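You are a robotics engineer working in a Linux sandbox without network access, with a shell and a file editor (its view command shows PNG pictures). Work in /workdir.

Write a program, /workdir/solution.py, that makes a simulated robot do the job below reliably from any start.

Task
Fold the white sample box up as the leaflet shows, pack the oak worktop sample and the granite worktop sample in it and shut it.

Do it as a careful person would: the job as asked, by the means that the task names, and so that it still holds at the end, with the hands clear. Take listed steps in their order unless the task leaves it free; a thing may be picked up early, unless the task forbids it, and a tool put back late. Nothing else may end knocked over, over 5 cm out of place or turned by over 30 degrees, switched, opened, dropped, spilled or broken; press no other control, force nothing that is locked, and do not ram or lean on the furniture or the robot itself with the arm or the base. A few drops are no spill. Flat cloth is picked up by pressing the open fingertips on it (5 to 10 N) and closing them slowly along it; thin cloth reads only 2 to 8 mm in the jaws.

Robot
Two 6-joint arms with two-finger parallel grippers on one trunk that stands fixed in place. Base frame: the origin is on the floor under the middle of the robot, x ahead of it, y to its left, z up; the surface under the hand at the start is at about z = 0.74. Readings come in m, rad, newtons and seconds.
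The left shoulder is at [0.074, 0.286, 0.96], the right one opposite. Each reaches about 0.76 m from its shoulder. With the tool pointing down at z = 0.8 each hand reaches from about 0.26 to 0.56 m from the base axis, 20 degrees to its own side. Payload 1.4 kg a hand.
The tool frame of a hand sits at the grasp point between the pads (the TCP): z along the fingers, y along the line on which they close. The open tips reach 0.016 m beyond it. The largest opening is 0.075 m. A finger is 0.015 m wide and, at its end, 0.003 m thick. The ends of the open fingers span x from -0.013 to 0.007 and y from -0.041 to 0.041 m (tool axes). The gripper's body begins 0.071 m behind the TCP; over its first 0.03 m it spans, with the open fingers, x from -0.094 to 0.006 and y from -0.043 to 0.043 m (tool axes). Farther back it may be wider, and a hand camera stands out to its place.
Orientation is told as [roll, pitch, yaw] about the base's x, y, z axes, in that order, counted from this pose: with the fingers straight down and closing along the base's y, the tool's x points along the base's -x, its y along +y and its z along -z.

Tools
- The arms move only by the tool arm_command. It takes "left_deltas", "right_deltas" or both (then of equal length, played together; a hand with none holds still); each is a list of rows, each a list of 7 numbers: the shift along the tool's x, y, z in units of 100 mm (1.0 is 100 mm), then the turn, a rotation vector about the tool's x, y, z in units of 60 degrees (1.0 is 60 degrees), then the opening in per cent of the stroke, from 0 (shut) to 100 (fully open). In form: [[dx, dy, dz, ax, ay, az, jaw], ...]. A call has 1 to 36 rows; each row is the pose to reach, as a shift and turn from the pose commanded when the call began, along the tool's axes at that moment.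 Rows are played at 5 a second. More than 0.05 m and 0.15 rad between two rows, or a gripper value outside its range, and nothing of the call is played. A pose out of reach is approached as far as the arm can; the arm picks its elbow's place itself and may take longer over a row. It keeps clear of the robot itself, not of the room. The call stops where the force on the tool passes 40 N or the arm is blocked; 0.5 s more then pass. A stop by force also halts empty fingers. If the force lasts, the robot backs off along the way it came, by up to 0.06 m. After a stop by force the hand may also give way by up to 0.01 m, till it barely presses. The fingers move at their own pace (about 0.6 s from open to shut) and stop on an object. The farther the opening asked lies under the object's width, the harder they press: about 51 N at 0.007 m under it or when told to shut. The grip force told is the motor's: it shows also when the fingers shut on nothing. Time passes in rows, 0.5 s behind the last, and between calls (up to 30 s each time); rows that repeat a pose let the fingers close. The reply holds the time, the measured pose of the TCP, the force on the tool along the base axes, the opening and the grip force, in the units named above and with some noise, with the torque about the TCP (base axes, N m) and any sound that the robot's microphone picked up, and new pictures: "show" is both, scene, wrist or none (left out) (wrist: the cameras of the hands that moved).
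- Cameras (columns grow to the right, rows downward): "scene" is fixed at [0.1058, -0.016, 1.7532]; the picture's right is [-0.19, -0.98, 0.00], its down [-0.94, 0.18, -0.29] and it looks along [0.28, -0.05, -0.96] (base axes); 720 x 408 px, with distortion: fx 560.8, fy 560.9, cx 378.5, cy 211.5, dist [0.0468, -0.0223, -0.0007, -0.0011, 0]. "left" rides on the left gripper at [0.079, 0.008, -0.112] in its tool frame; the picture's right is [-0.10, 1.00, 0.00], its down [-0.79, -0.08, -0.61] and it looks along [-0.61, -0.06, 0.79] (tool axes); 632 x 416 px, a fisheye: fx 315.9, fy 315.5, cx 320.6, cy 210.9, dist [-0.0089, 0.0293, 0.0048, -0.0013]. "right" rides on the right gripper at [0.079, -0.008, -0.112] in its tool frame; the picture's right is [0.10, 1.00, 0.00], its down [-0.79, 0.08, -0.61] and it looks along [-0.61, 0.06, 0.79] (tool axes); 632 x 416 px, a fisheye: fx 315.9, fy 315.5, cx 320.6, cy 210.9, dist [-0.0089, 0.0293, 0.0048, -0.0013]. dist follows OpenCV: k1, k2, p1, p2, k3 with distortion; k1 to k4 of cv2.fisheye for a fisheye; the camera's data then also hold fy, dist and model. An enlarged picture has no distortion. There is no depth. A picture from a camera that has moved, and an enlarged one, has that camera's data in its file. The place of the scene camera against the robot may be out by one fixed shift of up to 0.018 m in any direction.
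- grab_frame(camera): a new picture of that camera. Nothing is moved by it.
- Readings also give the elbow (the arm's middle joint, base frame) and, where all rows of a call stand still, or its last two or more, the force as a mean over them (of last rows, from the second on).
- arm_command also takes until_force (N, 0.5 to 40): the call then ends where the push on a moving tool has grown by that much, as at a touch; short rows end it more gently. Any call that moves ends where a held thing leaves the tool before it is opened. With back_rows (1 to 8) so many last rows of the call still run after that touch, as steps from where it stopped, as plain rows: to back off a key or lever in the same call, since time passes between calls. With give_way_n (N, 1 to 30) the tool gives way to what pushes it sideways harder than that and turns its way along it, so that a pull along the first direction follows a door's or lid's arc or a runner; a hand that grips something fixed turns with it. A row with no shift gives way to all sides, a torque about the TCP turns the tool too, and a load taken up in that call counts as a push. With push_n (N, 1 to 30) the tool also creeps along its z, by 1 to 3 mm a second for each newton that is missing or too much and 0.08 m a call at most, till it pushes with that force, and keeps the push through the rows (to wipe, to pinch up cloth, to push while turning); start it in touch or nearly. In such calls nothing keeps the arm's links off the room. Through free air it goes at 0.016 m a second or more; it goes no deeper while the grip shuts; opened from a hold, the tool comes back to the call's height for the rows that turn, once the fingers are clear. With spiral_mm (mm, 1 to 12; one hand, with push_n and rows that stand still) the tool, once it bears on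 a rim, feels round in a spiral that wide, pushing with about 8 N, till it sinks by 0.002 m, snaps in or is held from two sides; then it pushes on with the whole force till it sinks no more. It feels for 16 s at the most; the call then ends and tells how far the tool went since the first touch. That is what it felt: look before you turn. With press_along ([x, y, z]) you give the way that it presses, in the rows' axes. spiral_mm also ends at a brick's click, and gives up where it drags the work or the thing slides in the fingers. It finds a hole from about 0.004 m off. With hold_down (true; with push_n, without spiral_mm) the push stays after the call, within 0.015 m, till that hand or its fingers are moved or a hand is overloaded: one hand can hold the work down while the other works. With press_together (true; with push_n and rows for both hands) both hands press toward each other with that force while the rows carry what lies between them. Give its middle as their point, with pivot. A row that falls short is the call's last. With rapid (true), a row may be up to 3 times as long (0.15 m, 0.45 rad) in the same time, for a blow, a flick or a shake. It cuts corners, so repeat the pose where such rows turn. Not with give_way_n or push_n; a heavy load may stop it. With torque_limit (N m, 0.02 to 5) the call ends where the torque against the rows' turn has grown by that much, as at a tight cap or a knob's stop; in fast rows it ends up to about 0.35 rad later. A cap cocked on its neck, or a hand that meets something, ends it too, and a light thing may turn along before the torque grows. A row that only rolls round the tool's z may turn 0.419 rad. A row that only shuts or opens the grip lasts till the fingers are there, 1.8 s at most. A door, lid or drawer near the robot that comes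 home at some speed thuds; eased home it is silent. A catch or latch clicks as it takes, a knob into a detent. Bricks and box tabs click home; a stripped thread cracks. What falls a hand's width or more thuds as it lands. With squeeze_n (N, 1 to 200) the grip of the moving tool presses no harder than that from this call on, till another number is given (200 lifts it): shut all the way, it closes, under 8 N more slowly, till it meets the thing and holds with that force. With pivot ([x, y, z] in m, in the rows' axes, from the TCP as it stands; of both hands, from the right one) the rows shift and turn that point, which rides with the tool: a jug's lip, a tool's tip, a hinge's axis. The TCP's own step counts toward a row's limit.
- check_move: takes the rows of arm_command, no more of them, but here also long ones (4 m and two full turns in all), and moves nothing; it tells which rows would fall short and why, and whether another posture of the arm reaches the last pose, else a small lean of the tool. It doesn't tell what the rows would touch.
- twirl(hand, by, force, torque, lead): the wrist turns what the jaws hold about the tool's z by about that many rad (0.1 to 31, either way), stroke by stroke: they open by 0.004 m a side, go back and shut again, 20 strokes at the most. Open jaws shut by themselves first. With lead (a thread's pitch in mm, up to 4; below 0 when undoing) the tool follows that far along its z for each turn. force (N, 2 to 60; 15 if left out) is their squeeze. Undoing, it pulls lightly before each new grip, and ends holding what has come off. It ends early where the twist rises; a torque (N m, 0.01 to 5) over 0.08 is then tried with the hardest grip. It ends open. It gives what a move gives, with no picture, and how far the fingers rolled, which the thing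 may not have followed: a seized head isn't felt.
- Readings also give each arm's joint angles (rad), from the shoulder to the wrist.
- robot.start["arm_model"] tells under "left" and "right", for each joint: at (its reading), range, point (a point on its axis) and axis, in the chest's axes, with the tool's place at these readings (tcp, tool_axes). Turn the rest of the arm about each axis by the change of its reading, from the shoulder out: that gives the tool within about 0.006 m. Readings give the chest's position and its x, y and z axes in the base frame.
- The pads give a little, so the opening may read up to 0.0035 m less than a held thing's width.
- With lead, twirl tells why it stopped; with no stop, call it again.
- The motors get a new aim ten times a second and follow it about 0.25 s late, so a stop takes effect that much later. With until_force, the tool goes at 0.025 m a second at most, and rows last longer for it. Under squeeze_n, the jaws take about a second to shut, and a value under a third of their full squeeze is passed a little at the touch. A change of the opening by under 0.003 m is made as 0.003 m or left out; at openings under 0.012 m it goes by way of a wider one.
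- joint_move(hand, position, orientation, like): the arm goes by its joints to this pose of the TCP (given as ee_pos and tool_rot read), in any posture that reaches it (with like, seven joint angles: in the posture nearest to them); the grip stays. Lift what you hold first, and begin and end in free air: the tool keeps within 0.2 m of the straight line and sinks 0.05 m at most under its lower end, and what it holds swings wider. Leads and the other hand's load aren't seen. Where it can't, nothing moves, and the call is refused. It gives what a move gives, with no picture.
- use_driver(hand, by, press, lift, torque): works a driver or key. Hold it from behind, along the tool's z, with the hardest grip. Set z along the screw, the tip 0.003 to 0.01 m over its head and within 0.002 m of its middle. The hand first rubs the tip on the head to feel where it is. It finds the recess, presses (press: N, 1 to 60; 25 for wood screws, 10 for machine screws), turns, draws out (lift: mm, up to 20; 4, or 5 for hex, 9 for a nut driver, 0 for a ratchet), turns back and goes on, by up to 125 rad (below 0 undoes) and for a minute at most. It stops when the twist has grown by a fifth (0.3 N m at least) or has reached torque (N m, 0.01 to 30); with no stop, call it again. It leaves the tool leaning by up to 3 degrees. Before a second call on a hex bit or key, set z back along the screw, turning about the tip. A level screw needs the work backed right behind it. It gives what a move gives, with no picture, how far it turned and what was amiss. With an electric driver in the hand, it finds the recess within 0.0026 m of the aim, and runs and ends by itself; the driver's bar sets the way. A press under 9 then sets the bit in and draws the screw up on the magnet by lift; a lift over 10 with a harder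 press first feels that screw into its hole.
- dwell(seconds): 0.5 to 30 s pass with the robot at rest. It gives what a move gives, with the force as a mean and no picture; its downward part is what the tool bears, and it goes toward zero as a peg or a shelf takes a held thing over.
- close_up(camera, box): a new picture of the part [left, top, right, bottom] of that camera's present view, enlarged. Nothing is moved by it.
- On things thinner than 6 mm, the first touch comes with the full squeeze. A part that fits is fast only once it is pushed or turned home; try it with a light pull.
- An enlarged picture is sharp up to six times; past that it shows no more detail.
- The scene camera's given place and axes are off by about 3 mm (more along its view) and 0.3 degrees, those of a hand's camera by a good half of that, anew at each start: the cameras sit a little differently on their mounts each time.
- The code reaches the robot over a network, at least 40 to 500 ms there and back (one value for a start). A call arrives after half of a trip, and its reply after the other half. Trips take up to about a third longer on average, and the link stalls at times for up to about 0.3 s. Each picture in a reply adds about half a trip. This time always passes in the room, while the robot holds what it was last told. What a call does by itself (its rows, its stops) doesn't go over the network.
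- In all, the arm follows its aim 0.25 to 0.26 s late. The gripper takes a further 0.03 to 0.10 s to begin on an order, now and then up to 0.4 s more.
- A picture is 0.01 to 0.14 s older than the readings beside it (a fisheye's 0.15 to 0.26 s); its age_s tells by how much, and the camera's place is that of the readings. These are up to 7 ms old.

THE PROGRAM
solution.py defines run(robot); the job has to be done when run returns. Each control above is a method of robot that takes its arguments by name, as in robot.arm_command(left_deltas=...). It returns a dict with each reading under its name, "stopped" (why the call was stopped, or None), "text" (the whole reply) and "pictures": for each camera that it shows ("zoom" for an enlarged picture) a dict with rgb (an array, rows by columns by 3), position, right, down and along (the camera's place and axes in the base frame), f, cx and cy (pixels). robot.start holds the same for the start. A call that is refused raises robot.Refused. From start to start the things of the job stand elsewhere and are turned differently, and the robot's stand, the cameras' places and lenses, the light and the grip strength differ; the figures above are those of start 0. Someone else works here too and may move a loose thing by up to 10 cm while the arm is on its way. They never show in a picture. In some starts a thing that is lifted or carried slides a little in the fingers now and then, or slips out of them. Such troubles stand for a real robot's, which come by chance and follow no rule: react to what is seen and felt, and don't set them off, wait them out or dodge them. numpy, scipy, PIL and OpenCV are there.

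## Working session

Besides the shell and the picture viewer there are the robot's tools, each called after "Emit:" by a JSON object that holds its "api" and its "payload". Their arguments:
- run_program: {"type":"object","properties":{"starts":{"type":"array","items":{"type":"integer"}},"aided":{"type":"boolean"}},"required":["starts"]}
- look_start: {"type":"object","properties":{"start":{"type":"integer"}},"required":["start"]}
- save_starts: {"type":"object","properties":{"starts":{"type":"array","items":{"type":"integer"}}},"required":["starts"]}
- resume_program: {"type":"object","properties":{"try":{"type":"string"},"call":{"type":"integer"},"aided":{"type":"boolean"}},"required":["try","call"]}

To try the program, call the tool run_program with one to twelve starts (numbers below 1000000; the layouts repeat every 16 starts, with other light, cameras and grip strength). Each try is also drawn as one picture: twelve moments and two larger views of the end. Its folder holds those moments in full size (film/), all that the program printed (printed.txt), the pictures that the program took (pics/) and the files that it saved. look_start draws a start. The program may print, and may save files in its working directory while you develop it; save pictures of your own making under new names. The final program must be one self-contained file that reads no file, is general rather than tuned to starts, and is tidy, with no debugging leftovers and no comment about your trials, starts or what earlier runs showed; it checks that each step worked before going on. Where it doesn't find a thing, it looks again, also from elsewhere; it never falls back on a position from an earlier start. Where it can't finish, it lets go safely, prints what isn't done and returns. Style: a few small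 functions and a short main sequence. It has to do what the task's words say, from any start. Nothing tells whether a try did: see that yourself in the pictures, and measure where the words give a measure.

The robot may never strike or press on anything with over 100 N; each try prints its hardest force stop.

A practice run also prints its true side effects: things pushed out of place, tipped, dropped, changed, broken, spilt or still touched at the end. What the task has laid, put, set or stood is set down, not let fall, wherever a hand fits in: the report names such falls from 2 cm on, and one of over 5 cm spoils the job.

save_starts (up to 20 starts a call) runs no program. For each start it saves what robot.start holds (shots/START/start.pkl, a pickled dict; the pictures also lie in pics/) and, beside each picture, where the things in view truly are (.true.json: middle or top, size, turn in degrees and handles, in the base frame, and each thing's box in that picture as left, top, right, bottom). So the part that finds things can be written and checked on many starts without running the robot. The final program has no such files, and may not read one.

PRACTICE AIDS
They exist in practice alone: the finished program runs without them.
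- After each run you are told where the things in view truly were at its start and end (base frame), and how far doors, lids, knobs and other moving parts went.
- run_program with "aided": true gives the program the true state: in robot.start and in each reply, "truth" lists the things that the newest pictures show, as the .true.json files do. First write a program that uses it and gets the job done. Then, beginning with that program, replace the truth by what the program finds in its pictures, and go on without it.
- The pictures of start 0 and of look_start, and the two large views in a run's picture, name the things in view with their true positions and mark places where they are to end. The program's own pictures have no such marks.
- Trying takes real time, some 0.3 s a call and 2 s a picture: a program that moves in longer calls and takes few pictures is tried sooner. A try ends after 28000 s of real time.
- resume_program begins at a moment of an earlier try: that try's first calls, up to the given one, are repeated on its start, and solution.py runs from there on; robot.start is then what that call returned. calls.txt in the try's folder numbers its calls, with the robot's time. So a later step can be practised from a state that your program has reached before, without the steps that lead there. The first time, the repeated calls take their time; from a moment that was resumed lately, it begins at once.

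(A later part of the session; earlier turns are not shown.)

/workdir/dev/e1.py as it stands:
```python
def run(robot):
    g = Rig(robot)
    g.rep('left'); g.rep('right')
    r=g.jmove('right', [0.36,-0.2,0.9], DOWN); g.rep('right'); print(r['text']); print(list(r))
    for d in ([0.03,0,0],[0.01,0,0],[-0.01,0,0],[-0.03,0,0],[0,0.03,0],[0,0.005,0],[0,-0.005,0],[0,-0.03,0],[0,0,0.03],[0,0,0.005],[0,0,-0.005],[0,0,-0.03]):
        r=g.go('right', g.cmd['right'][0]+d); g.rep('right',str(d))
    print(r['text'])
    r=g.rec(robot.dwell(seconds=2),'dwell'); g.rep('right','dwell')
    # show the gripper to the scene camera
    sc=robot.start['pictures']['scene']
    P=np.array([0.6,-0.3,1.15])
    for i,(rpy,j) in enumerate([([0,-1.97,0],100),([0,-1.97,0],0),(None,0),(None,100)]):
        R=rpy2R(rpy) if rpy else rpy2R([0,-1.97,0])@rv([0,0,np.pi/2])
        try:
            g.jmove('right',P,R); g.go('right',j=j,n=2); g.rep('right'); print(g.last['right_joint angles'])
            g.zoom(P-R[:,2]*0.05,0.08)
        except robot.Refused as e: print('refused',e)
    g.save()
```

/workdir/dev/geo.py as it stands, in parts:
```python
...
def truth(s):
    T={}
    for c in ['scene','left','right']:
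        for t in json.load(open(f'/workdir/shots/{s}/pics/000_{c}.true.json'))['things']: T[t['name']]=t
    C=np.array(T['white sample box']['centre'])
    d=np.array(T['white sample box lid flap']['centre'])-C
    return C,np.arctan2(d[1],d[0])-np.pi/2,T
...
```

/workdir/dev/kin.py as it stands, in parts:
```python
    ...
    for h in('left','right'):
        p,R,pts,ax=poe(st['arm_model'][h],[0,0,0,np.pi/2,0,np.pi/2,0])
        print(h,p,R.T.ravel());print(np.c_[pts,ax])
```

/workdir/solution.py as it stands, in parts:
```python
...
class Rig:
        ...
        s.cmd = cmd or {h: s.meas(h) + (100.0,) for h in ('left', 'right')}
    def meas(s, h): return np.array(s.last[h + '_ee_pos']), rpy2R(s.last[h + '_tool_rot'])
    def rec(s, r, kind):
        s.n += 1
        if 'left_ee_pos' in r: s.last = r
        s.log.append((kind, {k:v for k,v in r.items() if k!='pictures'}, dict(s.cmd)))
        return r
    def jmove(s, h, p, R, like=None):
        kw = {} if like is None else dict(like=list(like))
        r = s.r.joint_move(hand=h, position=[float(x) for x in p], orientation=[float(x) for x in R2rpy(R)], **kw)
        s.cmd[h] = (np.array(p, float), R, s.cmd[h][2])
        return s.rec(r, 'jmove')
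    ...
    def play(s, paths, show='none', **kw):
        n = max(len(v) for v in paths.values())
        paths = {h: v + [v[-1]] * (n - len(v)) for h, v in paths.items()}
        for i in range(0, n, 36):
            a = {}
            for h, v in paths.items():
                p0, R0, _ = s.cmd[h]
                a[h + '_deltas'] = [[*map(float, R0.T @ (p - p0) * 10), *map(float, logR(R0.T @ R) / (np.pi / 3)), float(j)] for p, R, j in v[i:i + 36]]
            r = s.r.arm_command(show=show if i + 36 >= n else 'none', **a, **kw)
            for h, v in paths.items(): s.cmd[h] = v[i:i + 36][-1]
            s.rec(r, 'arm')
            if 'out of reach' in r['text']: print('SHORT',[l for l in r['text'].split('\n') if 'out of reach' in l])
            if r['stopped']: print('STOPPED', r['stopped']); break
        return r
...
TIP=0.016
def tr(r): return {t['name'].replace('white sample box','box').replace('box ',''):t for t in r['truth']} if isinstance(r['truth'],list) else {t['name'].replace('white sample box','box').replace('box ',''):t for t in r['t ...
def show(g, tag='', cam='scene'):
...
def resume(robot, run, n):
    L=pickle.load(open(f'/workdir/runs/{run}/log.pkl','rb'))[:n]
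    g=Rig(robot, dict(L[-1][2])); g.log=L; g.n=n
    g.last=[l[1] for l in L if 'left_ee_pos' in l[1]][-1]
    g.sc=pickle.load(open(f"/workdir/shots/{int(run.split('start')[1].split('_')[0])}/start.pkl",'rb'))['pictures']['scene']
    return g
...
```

```bash
mkdir -p /workdir/dev/cal; cd /workdir/dev; cat > lib.py <<'E'
import cv2, numpy as np, pickle, os, json
from scipy.spatial.transform import Rotation as Rot
from scipy.ndimage import map_coordinates, gaussian_filter1d
from scipy.optimize import least_squares
np.set_printoptions(precision=1, suppress=True, linewidth=200)
DOWN = np.diag([-1.0, 1.0, -1.0]); TIP = 0.016; TABLE=0.74; D=np.radians
def rv(v): return Rot.from_rotvec(v).as_matrix()
def logR(R): return Rot.from_matrix(R).as_rotvec()
def rpy2R(r): return Rot.from_euler('xyz', r).as_matrix() @ DOWN
def R2rpy(R): return Rot.from_matrix(R @ DOWN).as_euler('xyz')
def Rz(a): return rv([0,0,a])
def unit(v): v=np.array(v,float); return v/np.linalg.norm(v)
def frame(z, x):
    z=unit(z); x=unit(np.array(x,float)-z*(z@np.array(x,float))); return np.c_[x,np.cross(z,x),z]
SGN={'left':1,'right':-1}
R00=np.array([[0,0,1.],[0,1,0],[-1,0,0]])
LIM=np.array([[-2.5,2.5],[-1.536,2.059],[-1.536,1.483],[-1.536,1.536],[-1.536,1.536],[-2.059,2.059]])
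KP=np.array([80,80,80,10,10,10.]); DB=np.array([4,11,11,6,6,7])*1e-3
def theta(h,q):
    s=SGN[h]; return np.array([-s*q[0],q[1],q[3]-np.pi/2,q[4],s*(q[5]-np.pi/2),-s*q[6]])
def qof(h,t):
    s=SGN[h]; return [float(v) for v in (-s*t[0],t[1],0,t[2]+np.pi/2,t[3],s*t[4]+np.pi/2,-s*t[5])]
def fk(h,t,pts=False):
    R=Rz(t[0]);p=np.array([0.06,0.3*SGN[h],0.96]);P=[p]
    for d,a in (([0.02,0,0],[0,t[1],0]),([0,0,0.264],[0,t[2],0]),([0.245,0,0.06],[0,t[3],0]),([0.074,0,0],[0,0,t[4]]),([0.035,0,0],[t[5],0,0])):
        p=p+R@d;R=R@rv(a);P.append(p)
    p=p+R@[0.1313,0,-0.044]
    return (p,R@R00,np.array(P)) if pts else (p,R@R00)
def ik(h,p,R):
    w=p-0.044*R[:,0]-0.1663*R[:,2]-[0.06,0.3*SGN[h],0.96]
    t1=np.arctan2(w[1],w[0])
    a,t5,t6=Rot.from_matrix(Rz(-t1)@R@R00.T).as_euler('YZX')
    if a<-1.5: a+=2*np.pi
    r,z=np.hypot(w[0],w[1])-0.02-0.074*np.cos(a),w[2]+0.074*np.sin(a)
    L1,L2=0.264,np.hypot(0.245,0.06);c=(r*r+z*z-L1*L1-L2*L2)/(2*L1*L2)
    if abs(c)>1: return None
    e=np.arccos(c);t2=np.arctan2(r,z)-np.arctan2(L2*np.sin(e),L1+L2*c);t3=e-np.arctan2(0.245,0.06)
    return np.array([t1,t2,t3,a-t2-t3,t5,t6])
def margin(h,p,R):
    t=ik(h,p,R)
    return -1 if t is None else float(np.min(np.minimum(t-LIM[:,0],LIM[:,1]-t)))
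def jac(h,t,pt=None):
    p,R,P=fk(h,t,True); pt=p if pt is None else pt
    Q=Rz(t[0]);y=Q[:,1];Q=Q@rv([0,t[1]+t[2]+t[3],0])
    ax=np.array([[0,0,1.],y,y,y,Q[:,2],R[:,2]])
    return np.vstack([np.cross(ax,pt-P).T,ax.T])
def project(c,P):
    d=np.asarray(P,float)-np.asarray(c['position'])
    x,y,z=d@np.asarray(c['right']),d@np.asarray(c['down']),d@np.asarray(c['along'])
    k=c.get('dist')
    if c.get('model')=='fisheye':
        r=np.hypot(x,y)+1e-12;t=np.arctan2(r,z);t2=t*t
        s=t*(1+t2*(k[0]+t2*(k[1]+t2*(k[2]+t2*k[3]))))/r
        a,b=x*s,y*s
    else:
        a,b=x/z,y/z
        if k is not None:
            r2=a*a+b*b;s=1+r2*(k[0]+r2*(k[1]+r2*k[4]))
            a,b=a*s+2*k[2]*a*b+k[3]*(r2+2*a*a),b*s+k[2]*(r2+2*b*b)+2*k[3]*a*b
    return np.stack([a*c['f']+c['cx'],b*c.get('fy',c['f'])+c['cy']],-1)
HALF=np.array([(0,-181),(31,-181),(34,-184),(63,-184),(66,-181),(81.5,-181),(83.5,-127.5),(88.5,-127.5),(88.5,-80),(90,-80),(90,-134),(124,-134),(134.5,-114),(134.5,-74.5),(136.5,-74.5),(136.5,74.5),(134.5,74.5),(134.5,112),(124,131),(90,131),(90,80),(87.5,80),(87.5,127.5),(83,127.5),(83,133.5),(90,134.5),(100,141),(110,154),(124,178),(124,249),(83,264),(83,271.5),(78,271.5),(66,312),(0,312)])/1000
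OUT=np.vstack([HALF,(HALF*[-1,1])[::-1]])
def outline_samples(step=0.004):
    P=[];N=[]
    for a,b in zip(OUT,np.roll(OUT,-1,0)):
        L=np.linalg.norm(b-a)
        if L<0.012 or (abs(abs(a[0])-0.089)<0.0018 and abs(a[0]-b[0])<1e-6): continue
        t=(b-a)/L
        for s in np.arange(0.003,L-0.002,step): P.append(a+t*s);N.append([t[1],-t[0]])
    return np.array(P),np.array(N)
SP,SN=outline_samples()
def moved(c,x,piv):
    Q=rv(x[3:6]);d=dict(c)
    d['position']=Q@(np.array(c['position'])-piv)+piv+x[:3]
    for k in('right','down','along'): d[k]=Q@np.array(c[k])
    return d
def fitview(c,C,yaw,piv,x=None,ranges=(30,20,12,7,4,3,3)):
    img=cv2.GaussianBlur(c['rgb'][...,2].astype('f4'),(0,0),0.8)
    P=np.c_[SP,np.full(len(SP),0.0028)]@Rz(yaw).T+[C[0],C[1],TABLE];N=np.c_[SN,np.zeros(len(SP))]@Rz(yaw).T
    T=np.cross([0,0,1],N)
    x=np.zeros(6) if x is None else x.copy()
    H,W_=img.shape
    for rng in ranges:
        cm=moved(c,x,piv);uv=project(cm,P);t=project(cm,P+T*1e-3)-uv;t/=np.linalg.norm(t,axis=1)[:,None]
        n=np.c_[t[:,1],-t[:,0]];n*=np.sign(((project(cm,P+N*1e-3)-uv)*n).sum(1))[:,None]
        s=np.arange(-rng-4,rng+4.01,0.5);Q=uv[:,None]+n[:,None]*s[None,:,None]
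        pr=map_coordinates(img,[Q[...,1],Q[...,0]],order=1,mode='nearest')
        gr=-gaussian_filter1d(pr,1.5,axis=1,order=1)*2
        inner=np.roll(pr,7,1);outer=np.roll(pr,-7,1)
        ok0=(uv[:,0]>3)&(uv[:,0]<W_-4)&(uv[:,1]>3)&(uv[:,1]<H-4)
        white=np.percentile(pr[ok0],80) if ok0.sum()>10 else 200
        gr[(inner<0.7*white)|(outer<0.22*white)]=0;gr[:,:8]=0;gr[:,-8:]=0
        k=gr.argmax(1).clip(1,len(s)-2);i=np.arange(len(k));g0=gr[i,k]
        d=s[k]+0.5*np.clip(0.5*(gr[i,k-1]-gr[i,k+1])/(gr[i,k-1]-2*g0+gr[i,k+1]-1e-9),-0.5,0.5)
        ok=ok0&(g0>0.04*white)
        tgt=(uv*n).sum(1)+d
        f=lambda x:((project(moved(c,x,piv),P[ok])*n[ok]).sum(1)-tgt[ok])
        for it in range(5):
            r=f(x);J=np.stack([(f(x+e*1e-5)-r)/1e-5 for e in np.eye(6)],1)
            sc=max(0.5,rng/5);w=1/(1+(r/sc)**2)**(1 if rng>6 else 2)
            Pr=np.diag(1/np.array([0.02]*3+[0.1]*3)**2)*sc**2
            A=J.T@(J*w[:,None])+Pr;x=x-np.linalg.solve(A,J.T@(w*r)+Pr@x)
    return x,int((np.abs(r)<1).sum()),np.linalg.inv(A)
class Arm:
    def __init__(s,g,h):
        s.g,s.h=g,h; s.off=np.zeros(6); s.shift=np.zeros(3); s.cam=np.zeros(6)
        s.cmd=s.read()+(100.,); s.F=np.zeros(3); s.aim=None; s.sg=np.zeros(6)
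    def read(s): return np.array(s.g.last[s.h+'_ee_pos']),rpy2R(s.g.last[s.h+'_tool_rot'])
    def joints(s):
        t=ik(s.h,*s.read())
        return theta(s.h,s.g.last[s.h+'_joint angles']) if t is None else t
    def pose(s):
        p,R=fk(s.h,s.joints()+s.off); return p+s.shift,R
    def solve(s,p,R):
        t=ik(s.h,p-s.shift,R)
        if t is None or (t-s.off<LIM[:,0]).any() or (t-s.off>LIM[:,1]).any(): raise ValueError(f'unreachable {s.h} {1e3*p} {None if t is None else np.degrees(t)}')
        return t-s.off
    def camera(s,c):
        p0,R0=s.read();p,R=s.pose();Q=R@rv(s.cam[3:])@R0.T;d=dict(c)
        d['position']=p+R@(R0.T@(c['position']-p0)+s.cam[:3])
        for k in('right','down','along'): d[k]=Q@c[k]
        return d
    def rows(s,wps,f=(0,0,TIP),step=0.02,astep=0.1):
        f=np.array(f,float);h=s.h
        tp=s.joints();pt,R0=s.aim or s.pose();p0=pt+R0@f;j0=s.cmd[2];F0=s.F;rows=[];sg=s.sg
        for w in wps:
            p,R,j,F,n=(list(w)+[None]*5)[:5]
            p=p0 if p is None else np.array(p,float);R=R0 if R is None else R;j=j0 if j is None else j
            F=np.zeros(3) if F is None else np.array(F,float);a=logR(R@R0.T)
            n=int(max(n or 1,np.ceil(np.linalg.norm(p-p0)/step-1e-6),np.ceil(np.linalg.norm(a)/astep-1e-6),np.ceil(np.linalg.norm(F-F0)/3)))
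            for i in range(1,n+1):
                u=i/n;pi=p0+(p-p0)*u;Ri=rv(a*u)@R0;Fi=F0+(F-F0)*u
                t=s.solve(pi-Ri@f,Ri)
                d=t-tp;sg=np.where(np.abs(d)>3e-4,np.clip(d/0.002,-1,1),sg);tp=t
                rows.append(fk(h,t+DB*sg+jac(h,t,fk(h,t)[0]+Ri@f)[:3].T@Fi/KP)+(j0+(j-j0)*u,))
            p0,R0,j0,F0=p,R,j,F
        s.aim=(p0-R0@f,R0);s.F=F0;s.sg=sg
        out=[];prev=s.cmd
        for r in rows:
            a=logR(r[1]@prev[1].T)
            n=int(max(1,np.ceil(np.linalg.norm(r[0]-prev[0])/0.048),np.ceil(np.linalg.norm(a)/0.145)))
            out+=[(prev[0]+(r[0]-prev[0])*i/n,rv(a*i/n)@prev[1],r[2]) for i in range(1,n+1)];prev=r
        return out
    def move(s,wps,f=(0,0,TIP),step=0.02,**kw): return s.g.play({s:s.rows(wps,f,step)},**kw)
    def jump(s,p,R,f=(0,0,TIP)):
        p=np.array(p,float)-R@np.array(f,float);t=s.solve(p,R);pc,Rc=fk(s.h,t)
        r=s.g.r.joint_move(hand=s.h,position=[float(x) for x in pc],orientation=[float(x) for x in R2rpy(Rc)],like=qof(s.h,t))
        s.cmd=(pc,Rc,s.cmd[2]);s.aim=(p,R);s.F=np.zeros(3);s.sg=np.zeros(6)
        return s.g.rec(r)
    def look(s): return s.camera(s.g.rec(s.g.r.grab_frame(camera=s.h))['pictures'][s.h])
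    def rp(s,tag='',f=(0,0,TIP)):
        p,R=s.pose();g=s.g;q=g.B.T@(p+R@np.array(f)-g.C)*1e3
        e=np.degrees(logR(R@s.aim[1].T)) if s.aim else np.zeros(3)
        print(f"[{g.n}] {tag} {s.h[0].upper()} tip {q} F {g.B.T@g.last[s.h+'_force']} rot {g.B.T@e} o {g.last[s.h+'_opening']*1e3:.1f}")
class Rig:
    def __init__(s,robot):
        s.r=robot;s.last=robot.start;s.n=0;s.log=[];s.sc=robot.start['pictures'].get('scene')
        s.L,s.R=Arm(s,'left'),Arm(s,'right');s.C=np.zeros(3);s.B=np.eye(3);s.mem={}
    def state(s): return pickle.dumps(([{k:v for k,v in vars(a).items() if k!='g'} for a in (s.L,s.R)],s.C,s.B,{k:v for k,v in s.last.items() if k not in('pictures','arm_model')},s.mem))
    def rec(s,r):
        s.n+=1
        if 'left_ee_pos' in r: s.last=r
        s.log.append(s.state());return r
    def mark(s): s.log[-1]=s.state()
    def play(s,paths,show='none',**kw):
        n=max(len(v) for v in paths.values())
        paths={a:v+[v[-1]]*(n-len(v)) for a,v in paths.items()}
        for i in range(0,n,36):
            arg={}
            for a,v in paths.items():
                p0,R0,_=a.cmd
                arg[a.h+'_deltas']=[[*map(float,R0.T@(p-p0)*10),*map(float,logR(R0.T@R)/(np.pi/3)),float(j)] for p,R,j in v[i:i+36]]
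            r=s.r.arm_command(show=show if i+36>=n else 'none',**arg,**kw);s.last=r
            bad=r['stopped'] or 'out of reach' in r['text']
            for a,v in paths.items():
                a.cmd=v[i:i+36][-1]
                if bad: a.cmd=a.read()+(a.cmd[2],);a.aim=None;a.F=np.zeros(3)
            s.rec(r)
            if bad: print('STOPPED',r['stopped'],[l for l in r['text'].split('\n') if 'out of reach' in l]);break
        return r
    def W(s,x,y,z): return s.C+s.B@np.array([x,y,z])*1e-3
    def V(s,x,y,z): return s.B@np.array([x,y,z],float)
    def zoom(s,P,half=0.12):
        c=s.sc;u,v=project(c,P);w=half/((np.array(P)-c['position'])@c['along'])*c['f'];H,W=c['rgb'].shape[:2]
        return s.rec(s.r.close_up(camera='scene',box=[int(max(0,u-w*1.75)),int(max(0,v-w)),int(min(W-1,u+w*1.75)),int(min(H-1,v+w))]))
    def save(s): pickle.dump((s.log,s.sc),open('log.pkl','wb'))
def resume(robot,run,n):
    log,sc=pickle.load(open(f'/workdir/runs/{run}/log.pkl','rb'))
    robot.start.setdefault('pictures',{})
    arms,C,B,last,mem=pickle.loads(log[n-1])
    st=robot.start;robot.start=dict(last,pictures={});g=Rig(robot);robot.start=st
    g.log=log[:n];g.n=n;g.sc=sc;g.C,g.B,g.mem=C,B,mem
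    for a,d in zip((g.L,g.R),arms): vars(a).update(d)
    return g
def tr(r):
    T=r['truth'] if isinstance(r['truth'],list) else r['truth']['things']
    return {t['name'].replace('white sample box','box').replace('box ',''):t for t in T}
ABBR=lambda k:''.join(w[0] for w in k.split()) if ' ' in k else k
def show(g,tag='',cam='scene',upd=False):
    r=g.rec(g.r.grab_frame(camera=cam));T=tr(r);b=T.get('box');s=''
    if b:
        yaw=b['yaw'];y0=np.degrees(np.arctan2(g.B[1,0],g.B[0,0]));dy=(yaw-y0+90)%180-90
        s=f"box {1e3*g.B.T@(np.array(b['centre'])-g.C)} dyaw {dy:.0f} tilt {b['tilt']}"
        if upd: g.C=np.r_[b['centre'][:2],TABLE];g.B=Rz(D(y0+dy));g.mark()
    print(f'[{g.n}]',tag,s,' '.join(f"{ABBR(k)}={t['now']}" for k,t in T.items() if 'now' in t and abs(t['now'])>0.6))
    return T
def true_box(g):
    T=tr(g.r.start);g.C=np.r_[T['box']['centre'][:2],TABLE]
    k=[t for n,t in T.items() if n=='lid' or n=='back wall' or n=='lid flap'][0];d=np.array(k['centre'])-g.C
    y=np.degrees(np.arctan2(d[1],d[0]))-90;y0=T['box']['yaw'];g.B=Rz(D(y0+180*np.round((y-y0)/180)))
def calibrate(g,a):
    yaw=np.arctan2(g.B[1,0],g.B[0,0]);views=[]
    base=np.array([0.06,0.3*SGN[a.h],0]);mid=g.W(0,60,0);az=np.arctan2(*(mid-base)[1::-1]);A=Rz(az);x=None
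    for roll,out,side,dx,dz in ((0,.1,0,-.05,.16),(-1.3,.3,.3,-.04,.12),(-.7,.7,-.3,-.02,.09),(0,.3,.5,-.1,.08),(.7,.7,.3,-.02,.14),(1.3,.2,-.4,-.05,.1),(0,0,-.3,-.12,.09)):
        R=A@frame([out,side,-1],[-np.cos(roll),-np.sin(roll),0]);p=mid+A@[dx,0,dz]
        p[0]=max(p[0],0.28)
        for k in range(20):
            if margin(a.h,p,R)<0.12: p=p-A[:,0]*0.01
        try: a.jump(p,R,(0,0,0))
        except (g.r.Refused,ValueError): print('refused',roll);continue
        a.move([(None,None,None,None,1)])
        c=a.look();p,R=a.pose();t=a.joints()
        x,n,S=fitview(c,g.C,yaw,p)
        if n>80: views.append((t,moved(c,x,p),p+x[:3],rv(x[3:])@R,S,R.T@(c['position']-p)-a.cam[:3],R@rv(a.cam[3:])));solve_cal(a,views)
        print(a.h,n,x[:3]*1e3,np.degrees(x[3:]))
    r=solve_cal(a,views);print('off',np.degrees(a.off),'shift',a.shift*1e3,'cam',a.cam[:3]*1e3,np.degrees(a.cam[3:]),'res',r)
E
cat >> lib.py <<'E'
def solve_cal(a,views):
    def res(k,raw=False):
        out=[]
        for t,c,pp,RR,S,cp,Rc in views:
            p,R=fk(a.h,t+k[:6]);pos=p+k[6:9]+R@(cp+k[9:12]);Q=R@rv(k[12:15])
            Qm=RR@(Rc.T@Rc) if False else None
            e=np.r_[pos-c['position'],logR(Q@c['tool'].T)]
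            e[:3]+=np.cross(e[3:],pp-c['position'])
            out.append(e if raw else np.linalg.cholesky(np.linalg.inv(S+np.diag([1e-3]*3+[3e-3]*3)**2)).T@e)
        return np.array(out) if raw else np.r_[np.concatenate(out),k/np.array([0.035]*6+[0.002]*3+[0.002]*3+[0.003]*3)]
    k=least_squares(res,np.r_[a.off,a.shift,a.cam],x_scale=0.01).x
    old=a.pose();a.off,a.shift,a.cam=k[:6],k[6:9],k[9:];a.aim=None
    e=res(k,True);return np.r_[e[:,:3].std(0)*1e3,np.degrees(e[:,3:].std(0))]
E
python3 - <<'E'
import re
s=open('/workdir/dev/lib.py').read()
s=s.replace("if n>80: views.append((t,moved(c,x,p),p+x[:3],rv(x[3:])@R,S,R.T@(c['position']-p)-a.cam[:3],R@rv(a.cam[3:])));solve_cal(a,views)",
"if n>80: views.append((t,moved(c,x,p)['position'],rv(x[3:])@R@rv(a.cam[3:]),p+x[:3],S,R.T@(c['position']-p)-a.cam[:3]));solve_cal(a,views)")
s=s.replace("for t,c,pp,RR,S,cp,Rc in views:","for t,cpos,Qm,pp,S,cp in views:").replace("            Qm=RR@(Rc.T@Rc) if False else None\n","")
s=s.replace("e=np.r_[pos-c['position'],logR(Q@c['tool'].T)]","e=np.r_[pos-cpos,logR(Q@Qm.T)]").replace("pp-c['position']","pp-cpos").replace("old=a.pose();","")
open('/workdir/dev/lib.py','w').write(s)
E
cat > f1.py <<'E'
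def run(robot):
    g=Rig(robot);true_box(g)
    home={a:np.array([0.27,0.36*SGN[a.h],0.95]) for a in (g.L,g.R)}
    g.R.jump(home[g.R],DOWN)
    for a in (g.L,g.R):
        calibrate(g,a);a.jump(home[a],DOWN)
    print(g.n);g.save()
E
cat lib.py f1.py > ../solution.py
```

```text
(no output)
```

Emit:
{"api": "run_program", "payload": {"starts": [1,8], "aided": true}}

```text
start 1: the program ran to its end; ended at 49 s after 45 calls; force stops 0; side effects: none; picture: runs/019_start1/film.png
truly, at the start (base frame, m): white sample box middle [0.524, 0.003, 0.741], turned 29.0 degrees; oak worktop sample middle [0.46, 0.45, 0.75], turned 71.0 degrees; white sample box inside top [0.523, 0.004, 0.743], turned 29.0 degrees; granite worktop sample middle [0.559, -0.318, 0.75], turned 174.0 degrees; white sample box left lid wing middle [0.339, 0.13, 0.741], turned to 0.0 degrees (shut 90.0, open 0.0); white sample box lid flap middle [0.385, 0.256, 0.741], turned to 0.0 degrees (shut 90.0, open 0.0); white sample box lid middle [0.429, 0.176, 0.741], turned to -0.0 degrees (shut 90.0, open 0.0); white sample box left side middle [0.427, -0.051, 0.741], turned to 0.0 degrees (shut 90.0, open 0.0); white sample box left back ear middle [0.378, 0.038, 0.741], turned to 0.0 degrees (shut 90.0, open 0.0); white sample box back wall middle [0.475, 0.092, 0.741], turned to -0.0 degrees (shut 90.0, open 0.0); white sample box left front ear middle [0.476, -0.141, 0.741], turned to -0.0 degrees (shut 90.0, open 0.0); white sample box right lid wing middle [0.516, 0.227, 0.741], turned to 0.0 degrees (shut 90.0, open 0.0); white sample box right back ear middle [0.573, 0.144, 0.741], turned to 0.0 degrees (shut 90.0, open 0.0); white sample box front wall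 middle [0.573, -0.086, 0.741], turned to -0.0 degrees (shut 90.0, open 0.0); white sample box wall top middle [0.586, -0.11, 0.741], turned to -0.0 degrees (shut 90.0, open 0.0); white sample box inner wall middle [0.599, -0.134, 0.741], turned to -0.0 degrees (shut 90.0, open 0.0)
truly, at the end (base frame, m): white sample box middle [0.524, 0.003, 0.741], turned 29.0 degrees; oak worktop sample middle [0.46, 0.45, 0.75], turned 71.0 degrees; white sample box inside top [0.523, 0.004, 0.743], turned 29.0 degrees; granite worktop sample middle [0.559, -0.318, 0.75], turned 174.0 degrees; white sample box lid flap middle [0.385, 0.256, 0.741], turned to 0.0 degrees (shut 90.0, open 0.0); white sample box left lid wing middle [0.339, 0.13, 0.741], turned to 0.0 degrees (shut 90.0, open 0.0); white sample box lid middle [0.429, 0.176, 0.741], turned to -0.0 degrees (shut 90.0, open 0.0); white sample box right lid wing middle [0.516, 0.227, 0.741], turned to 0.0 degrees (shut 90.0, open 0.0); white sample box left front ear middle [0.476, -0.141, 0.741], turned to -0.0 degrees (shut 90.0, open 0.0); white sample box back wall middle [0.475, 0.092, 0.741], turned to -0.0 degrees (shut 90.0, open 0.0); white sample box left back ear middle [0.378, 0.038, 0.741], turned to 0.0 degrees (shut 90.0, open 0.0); white sample box left side middle [0.427, -0.051, 0.741], turned to 0.0 degrees (shut 90.0, open 0.0); white sample box right back ear middle [0.573, 0.144, 0.741], turned to 0.0 degrees (shut 90.0, open 0.0)
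truly, parts that move: white sample box left lid wing turns from 90 (shut) to 0 (open) degrees: 0 at the start, 0 to 0 on the way, 0 at the end; white sample box lid flap turns from 90 (shut) to 0 (open) degrees: 0 at the start, 0 to 0 on the way, 0 at the end; white sample box lid turns from 90 (shut) to 0 (open) degrees: -0 at the start, -0 to -0 on the way, -0 at the end; white sample box left side turns from 90 (shut) to 0 (open) degrees: 0 at the start, 0 to 0 on the way, 0 at the end; white sample box left back ear turns from 90 (shut) to 0 (open) degrees: 0 at the start, 0 to 0 on the way, 0 at the end; white sample box back wall turns from 90 (shut) to 0 (open) degrees: -0 at the start, -0 to -0 on the way, -0 at the end; white sample box left front ear turns from 90 (shut) to 0 (open) degrees: -0 at the start, -0 to -0 on the way, -0 at the end; white sample box right lid wing turns from 90 (shut) to 0 (open) degrees: 0 at the start, 0 to 0 on the way, 0 at the end
left 209 [0.4 4.8 0.8] [ 1.2  0.7 -2. ]
left 165 [ 1.3 -0.2 -1.8] [ 0.5  0.3 -0.3]
left 187 [-1.  -0.3 -1.3] [ 0.2 -0.  -0.3]
left 211 [ 0.1  0.9 -0.4] [ 0.  -0.   0.1]
left 185 [-1.8 -2.1 -0.6] [ 0.2  0.2 -0.4]
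left 217 [ 1.  -0.8  1.8] [-0.  -0.2  0.1]
left 112 [ 1.6  0.5 -0.2] [-0.  -0.4  0.4]
off [ 0.3  0.5 -0.7  1.5  0.5  2.6] shift [ 2.  -2.3 -0.4] cam [ 0.7 -0.1 -0.7] [ 0. -0.  0.] res [0.7 0.7 0.7 0.1 0.1 0.2]
right 290 [-4.9 -9.6 -1.7] [-0.2  3.3 -4.3]
right 163 [1.5 0.9 0.6] [-0.   0.4  0.2]
right 184 [-0.9 -0.2 -2.8] [0.7 0.2 0.6]
right 240 [ 0.4 -2.5  0.8] [-0.3  0.1 -0. ]
right 193 [-0.9 -0.5 -1.4] [0.1 0.5 0.4]
right 71 [ 2.7 25.   8.2] [-2.2  4.1  0.1]
right 258 [ 0.7 -1.2 -1.9] [ 0.2 -0.5 -0.1]
off [-0.9  0.7  0.   2.   1.8  3.4] shift [ 4.4 -4.4 -0.2] cam [ 1.5  0.6 -1.7] [-0. -0.  0.] res [0.4 0.6 1.  0.2 0.2 0.2]
45

start 8: the program ran to its end; ended at 37 s after 45 calls; force stops 0; side effects: none; picture: runs/019_start8/film.png
truly, at the start (base frame, m): white sample box middle [0.435, -0.031, 0.741], turned 4.0 degrees; oak worktop sample middle [0.518, 0.355, 0.75], turned 154.0 degrees; white sample box inside top [0.435, -0.03, 0.743], turned 4.0 degrees; granite worktop sample middle [0.533, -0.407, 0.75], turned 36.0 degrees; white sample box left lid wing middle [0.321, 0.162, 0.741], turned to 0.0 degrees (shut 90.0, open 0.0); white sample box left front ear middle [0.331, -0.141, 0.741], turned to -0.0 degrees (shut 90.0, open 0.0); white sample box lid middle [0.421, 0.165, 0.741], turned to 0.0 degrees (shut 90.0, open 0.0); white sample box lid flap middle [0.415, 0.257, 0.741], turned to 0.0 degrees (shut 90.0, open 0.0); white sample box inner wall middle [0.446, -0.188, 0.741], turned to 0.0 degrees (shut 90.0, open 0.0); white sample box wall top middle [0.444, -0.16, 0.741], turned to -0.0 degrees (shut 90.0, open 0.0); white sample box left back ear middle [0.317, 0.061, 0.741], turned to 0.0 degrees (shut 90.0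, open 0.0); white sample box back wall middle [0.428, 0.07, 0.741], turned to -0.0 degrees (shut 90.0, open 0.0); white sample box front wall middle [0.442, -0.132, 0.741], turned to -0.0 degrees (shut 90.0, open 0.0); white sample box left side middle [0.324, -0.039, 0.741], turned to 0.0 degrees (shut 90.0, open 0.0); white sample box right lid wing middle [0.521, 0.176, 0.741], turned to 0.0 degrees (shut 90.0, open 0.0); white sample box right back ear middle [0.539, 0.077, 0.741], turned to 0.0 degrees (shut 90.0, open 0.0)
truly, at the end (base frame, m): white sample box middle [0.435, -0.031, 0.741], turned 4.0 degrees; oak worktop sample middle [0.518, 0.355, 0.75], turned 154.0 degrees; white sample box inside top [0.435, -0.03, 0.743], turned 4.0 degrees; granite worktop sample middle [0.533, -0.407, 0.75], turned 36.0 degrees; white sample box lid flap middle [0.415, 0.257, 0.741], turned to 0.0 degrees (shut 90.0, open 0.0); white sample box left lid wing middle [0.321, 0.162, 0.741], turned to 0.0 degrees (shut 90.0, open 0.0); white sample box left front ear middle [0.331, -0.141, 0.741], turned to -0.0 degrees (shut 90.0, open 0.0); white sample box lid middle [0.421, 0.165, 0.741], turned to 0.0 degrees (shut 90.0, open 0.0); white sample box inner wall middle [0.446, -0.188, 0.741], turned to 0.0 degrees (shut 90.0, open 0.0); white sample box wall top middle [0.444, -0.16, 0.741], turned to -0.0 degrees (shut 90.0, open 0.0); white sample box front wall middle [0.442, -0.132, 0.741], turned to -0.0 degrees (shut 90.0, open 0.0); white sample box left back ear middle [0.317, 0.061, 0.741], turned to 0.0 degrees (shut 90.0, open 0.0); white sample box right lid wing middle [0.521, 0.176, 0.741], turned to 0.0 degrees (shut 90.0, open 0.0); white sample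 box left side middle [0.324, -0.039, 0.741], turned to 0.0 degrees (shut 90.0, open 0.0); white sample box back wall middle [0.428, 0.07, 0.741], turned to -0.0 degrees (shut 90.0, open 0.0); white sample box right front ear middle [0.553, -0.126, 0.741], turned to -0.0 degrees (shut 90.0, open 0.0)
truly, parts that move: white sample box left lid wing turns from 90 (shut) to 0 (open) degrees: 0 at the start, 0 to 0 on the way, 0 at the end; white sample box left front ear turns from 90 (shut) to 0 (open) degrees: -0 at the start, -0 to -0 on the way, -0 at the end; white sample box lid turns from 90 (shut) to 0 (open) degrees: 0 at the start, 0 to 0 on the way, 0 at the end; white sample box lid flap turns from 90 (shut) to 0 (open) degrees: 0 at the start, 0 to 0 on the way, 0 at the end; white sample box inner wall turns from 90 (shut) to 0 (open) degrees: 0 at the start, 0 to 0 on the way, 0 at the end; white sample box wall top turns from 90 (shut) to 0 (open) degrees: -0 at the start, -0 to -0 on the way, -0 at the end; white sample box left back ear turns from 90 (shut) to 0 (open) degrees: 0 at the start, 0 to 0 on the way, 0 at the end; white sample box back wall turns from 90 (shut) to 0 (open) degrees: -0 at the start, -0 to -0 on the way, -0 at the end
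left 216 [ 0.7 -2.3  1.1] [ 2.5 -2.7 -0.6]
left 160 [ 0.8 -0.  -0.5] [0.3 0.3 0. ]
left 173 [0.5 0.7 1.6] [-0.1 -0.7  0. ]
left 235 [-0.2  3.3  0.2] [-0.  -0.2  0.2]
left 181 [-1.4  0.1 -0. ] [ 0.2 -0.  -0.4]
left 206 [0.1 0.  0.1] [ 0.  -0.2  0.1]
left 170 [ 1.8  0.2 -0.9] [-0.1 -0.5  0.5]
off [-0.8 -0.4  0.4 -0.8  3.5  0.2] shift [-2.5 -3.  -0.2] cam [-0.3  0.4  0.1] [-0.1 -0.1 -0. ] res [0.8 0.9 0.4 0.1 0.2 0.2]
right 225 [-3.3  2.7  1.3] [-0.8 -1.8 -2.9]
right 186 [ 1.2 -3.  -1.6] [-0.3  0.  -0.1]
right 174 [ 0.8 -1.  -2.7] [-0.3  0.2 -0.1]
right 206 [ 0.7 -0.1  0.1] [-0.  -0.   0.1]
right 187 [ 1.6 -0.6 -0.5] [-0.3  0.2  0. ]
right 143 [ 0.7 -1.5 -2.8] [-0.  -0.  -0.2]
right 224 [ 0.1  1.1 -1.2] [ 0.1 -0.2 -0. ]
off [ 0.3 -0.5  0.9 -0.7 -2.   3. ] shift [-0.9  0.9 -0.7] cam [ 0.2  1.6 -0.3] [-0.  -0.1 -0. ] res [0.9 0.7 1.1 0.1 0.2 0.1]
45
```

```bash
cd /workdir/dev; cat > f2.py <<'E'
def run(robot):
    g=resume(robot,'019_start1',45);W,V=g.W,g.V;L,R=g.L,g.R
    RL=g.B@frame([-0.25,-0.15,-1],[-0.3,1,0])
    L.jump(W(10,215,50),RL)
    L.move([(W(10,215,15),None,0,None,3),(W(10,215,2),None,0,[0,0,-12],3)]);L.rp('hold')
    RR=g.B@frame([1,0,-1],[0,-1,0]); f=np.array([0,-0.0375*np.sign((RR[:,1]@V(1,0,1))),TIP])
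    R.jump(W(-150,205,60),RR,f)
    R.move([(W(-150,205,10),None,100,None,2),(W(-135,205,-15),None,100,None,3),(W(-110,205,-15),None,100,None,3)],f);R.rp('down',f);show(g,cam='right')
    def at(a,r=27,t=2): return W(-82-r*np.cos(D(a))-t*np.sin(D(a)),205,1.5+r*np.sin(D(a))-t*np.cos(D(a)))
    prev=-20
    for a in (10,30,60,90,120,150):
        R.move([(at(b),None,None,None,1) for b in np.r_[np.arange(prev,a,10),a,a]],f);R.rp(a,f);show(g,cam='right')
        prev=max(-25,a-70)
        R.move([(at(b),None,None,None,1) for b in np.r_[np.arange(a,prev,-15),prev,prev]],f);R.rp('back',f);show(g,cam='right')
    g.rec(robot.dwell(seconds=10));show(g,'later',cam='right')
    g.save()
E
cat lib.py f2.py > ../solution.py
```

```text
(no output)
```

Emit:
{"api": "resume_program", "payload": {"try": "019_start1", "call": 45, "aided": true}}

```text
start 1: the program ran to its end; ended at 107 s after 31 calls; force stops 0; side effects: sample box lid is still touched; sample box left dust is still touched; picture: runs/020_start1/film.png
truly, at the start (base frame, m): white sample box middle [0.524, 0.003, 0.741], turned 29.0 degrees; oak worktop sample middle [0.46, 0.45, 0.75], turned 71.0 degrees; white sample box inside top [0.523, 0.004, 0.743], turned 29.0 degrees; granite worktop sample middle [0.559, -0.318, 0.75], turned 174.0 degrees; white sample box left lid wing middle [0.339, 0.13, 0.741], turned to 0.0 degrees (shut 90.0, open 0.0); white sample box lid flap middle [0.385, 0.256, 0.741], turned to 0.0 degrees (shut 90.0, open 0.0); white sample box lid middle [0.429, 0.176, 0.741], turned to -0.0 degrees (shut 90.0, open 0.0); white sample box left side middle [0.427, -0.051, 0.741], turned to 0.0 degrees (shut 90.0, open 0.0); white sample box left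 back ear middle [0.378, 0.038, 0.741], turned to 0.0 degrees (shut 90.0, open 0.0); white sample box back wall middle [0.475, 0.092, 0.741], turned to -0.0 degrees (shut 90.0, open 0.0); white sample box left front ear middle [0.476, -0.141, 0.741], turned to -0.0 degrees (shut 90.0, open 0.0); white sample box right lid wing middle [0.516, 0.227, 0.741], turned to 0.0 degrees (shut 90.0, open 0.0); white sample box right back ear middle [0.573, 0.144, 0.741], turned to 0.0 degrees (shut 90.0, open 0.0); white sample box front wall middle [0.573, -0.086, 0.741], turned to -0.0 degrees (shut 90.0, open 0.0); white sample box wall top middle [0.586, -0.11, 0.741], turned to -0.0 degrees (shut 90.0, open 0.0); white sample box inner wall middle [0.599, -0.134, 0.741], turned to -0.0 degrees (shut 90.0, open 0.0)
truly, at the end (base frame, m): white sample box middle [0.533, 0.008, 0.742], turned 30.0 degrees; oak worktop sample middle [0.46, 0.45, 0.75], turned 71.0 degrees; white sample box inside top [0.532, 0.009, 0.743], turned 30.0 degrees; granite worktop sample middle [0.559, -0.318, 0.75], turned 174.0 degrees; white sample box lid middle [0.434, 0.178, 0.741], turned to 0.0 degrees (shut 90.0, open 0.0); white sample box left lid wing middle [0.346, 0.131, 0.745], turned to 11.1 degrees (shut 90.0, open 0.0); white sample box lid flap middle [0.388, 0.258, 0.741], turned to 0.1 degrees (shut 90.0, open 0.0); white sample box right lid wing middle [0.52, 0.232, 0.741], turned to 0.1 degrees (shut 90.0, open 0.0); white sample box left back ear middle [0.386, 0.039, 0.742], turned to 0.0 degrees (shut 90.0, open 0.0); white sample box back wall middle [0.482, 0.095, 0.741], turned to -0.0 degrees (shut 90.0, open 0.0); white sample box right back ear middle [0.578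, 0.15, 0.742], turned to -0.0 degrees (shut 90.0, open 0.0); white sample box left side middle [0.436, -0.048, 0.742], turned to -0.0 degrees (shut 90.0, open 0.0); white sample box right side middle [0.629, 0.063, 0.742], turned to 0.0 degrees (shut 90.0, open 0.0); white sample box left front ear middle [0.488, -0.137, 0.742], turned to 0.0 degrees (shut 90.0, open 0.0); white sample box front wall middle [0.583, -0.08, 0.742], turned to 0.0 degrees (shut 90.0, open 0.0); white sample box right front ear middle [0.68, -0.026, 0.742], turned to 0.0 degrees (shut 90.0, open 0.0)
truly, parts that move: white sample box left lid wing turns from 90 (shut) to 0 (open) degrees: 0 at the start, 0 to 11.1 on the way, 11.1 at the end; white sample box lid flap turns from 90 (shut) to 0 (open) degrees: 0 at the start, 0 to 0.1 on the way, 0.1 at the end; white sample box lid turns from 90 (shut) to 0 (open) degrees: -0 at the start, -0 to -0 on the way, 0 at the end; white sample box left side turns from 90 (shut) to 0 (open) degrees: 0 at the start, 0 to 0 on the way, -0 at the end; white sample box left back ear turns from 90 (shut) to 0 (open) degrees: 0 at the start, 0 to 0 on the way, 0 at the end; white sample box back wall turns from 90 (shut) to 0 (open) degrees: -0 at the start, -0 to -0 on the way, -0 at the end; white sample box left front ear turns from 90 (shut) to 0 (open) degrees: -0 at the start, -0 to -0 on the way, 0 at the end; white sample box right lid wing turns from 90 (shut) to 0 (open) degrees: 0 at the start, 0 to 0.1 on the way, 0.1 at the end
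[47] hold L tip [  8.5 217.2   0.7] F [ 0.1 -0.  13.7] rot [ 0.2 -0.1 -0.3] o 0.0
[49] down R tip [-107.6  205.5  -13.5] F [-3.4 -1.8  1.3] rot [ 0.2 -0.4 -0.2] o 75.0
[50]  box [0. 0. 1.] dyaw 0 tilt 0 
[51] 10 R tip [-113.6  202.7   -2.1] F [ 2.3  2.6 -2.4] rot [-0.6  0.7  0.1] o 75.0
[52]  box [0. 0. 2.] dyaw 0 tilt 0 llw=2.5
[53] back R tip [-105.2  206.1  -10.6] F [-2.6 -1.6  2.1] rot [-0.1 -0.2  0. ] o 75.0
[54]  box [0. 0. 2.] dyaw 0 tilt 0 llw=0.8
[55] 30 R tip [-112.8  199.9    1.4] F [ 0.4  1.1 -3.7] rot [-1.3  1.9 -0. ] o 75.0
[56]  box [0. 0. 2.] dyaw 0 tilt 0 llw=5.3
[57] back R tip [-104.9  207.3  -10.6] F [-2.8 -1.8  1.1] rot [0.2 0.3 0. ] o 75.0
[58]  box [0. 0. 2.] dyaw 0 tilt 0 llw=1.1
[59] 60 R tip [-113.6  200.1    4.4] F [-1.5  0.8 -3.3] rot [-1.5  4.   0.6] o 75.0
[60]  box [0. 0. 2.] dyaw 0 tilt 0 llw=8.4
[61] back R tip [-109.9  205.2   -6.8] F [-2.  -3.   0.6] rot [0.3 0.6 0.2] o 75.0
[62]  box [0. 0. 2.] dyaw 0 tilt 0 llw=1.1
[63] 90 R tip [-113.2  199.7    4.5] F [-7.9 -2.7 -0.4] rot [-1.9  6.3  1.2] o 75.0
[64]  box [0. 0. 2.] dyaw 0 tilt 0 llw=9.4
[65] back R tip [-116.6  202.7    0.8] F [0.8 0.7 0.4] rot [-0.2  1.9  0.6] o 75.0
[66]  box [0. 0. 2.] dyaw 0 tilt 0 llw=3.3
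[67] 120 R tip [-110.5  198.1   -3.2] F [-10.9  -2.4   0.8] rot [-3.   8.6  1. ] o 75.0
[68]  box [ 2.2 -0.1  2. ] dyaw 0 tilt 0 llw=2.1
[69] back R tip [-113.3  201.     2.6] F [ 2.7  2.2 -3.2] rot [-0.8  3.4  0.6] o 75.0
[70]  box [ 2.2 -0.1  2. ] dyaw 0 tilt 0 llw=6.6
[71] 150 R tip [-100.1  196.2  -11.8] F [-10.3  -2.1   1. ] rot [-3.3  8.6  1. ] o 75.0
[72]  box [9.4 0.5 2. ] dyaw 1 tilt 0 
[73] back R tip [-106.9  198.7    4.4] F [ 3.2  2.5 -4.4] rot [-1.3  4.6  0.6] o 75.0
[74]  box [10.3  0.   2. ] dyaw 1 tilt 0 llw=11.1
[76] later box [10.3  0.   2. ] dyaw 1 tilt 0 llw=11.1
```

```bash
cd /workdir/dev; cat > f2.py <<'E'
def run(robot):
    g=resume(robot,'019_start1',45);W,V=g.W,g.V;L,R=g.L,g.R
    RL=g.B@frame([-0.25,-0.15,-1],[-0.3,1,0])
    L.jump(W(20,225,50),RL)
    L.move([(W(20,225,15),None,0,None,3),(W(20,225,2),None,0,[0,0,-12],3)]);L.rp('hold')
    RR=g.B@frame([1,0,-1],[0,-1,0]); f=np.array([0,-0.0375*np.sign((RR[:,1]@V(1,0,1))),TIP-0.008])
    R.jump(W(-150,205,60),RR,f)
    R.move([(W(-150,205,10),None,100,None,2),(W(-135,205,-10),None,100,None,3),(W(-122,205,-6),None,100,None,3)],f);R.rp('down',f);show(g,cam='right')
    def at(a,r=40,t=2): 
        r=r if a<50 else r-8
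        return W(-82-r*np.cos(D(a))-t*np.sin(D(a)),205,1.5+r*np.sin(D(a))-t*np.cos(D(a)))
    Ft=lambda a:V(np.sin(D(a)),0,np.cos(D(a)))*2
    prev=-10
    for a in (10,20,30,45,60,90,120,150):
        R.move([(at(b),None,None,Ft(b),1) for b in np.r_[np.arange(prev,a,8),a,a]],f);R.rp(a,f);show(g,cam='right')
        prev=max(-10,a-60)
        R.move([(at(b),None,None,None,1) for b in np.r_[np.arange(a,prev,-15),prev,prev]],f);R.rp('back',f);show(g,cam='right')
    g.rec(robot.dwell(seconds=10));show(g,'later',cam='right')
    g.save()
E
cat lib.py f2.py > ../solution.py
```

```text
(no output)
```

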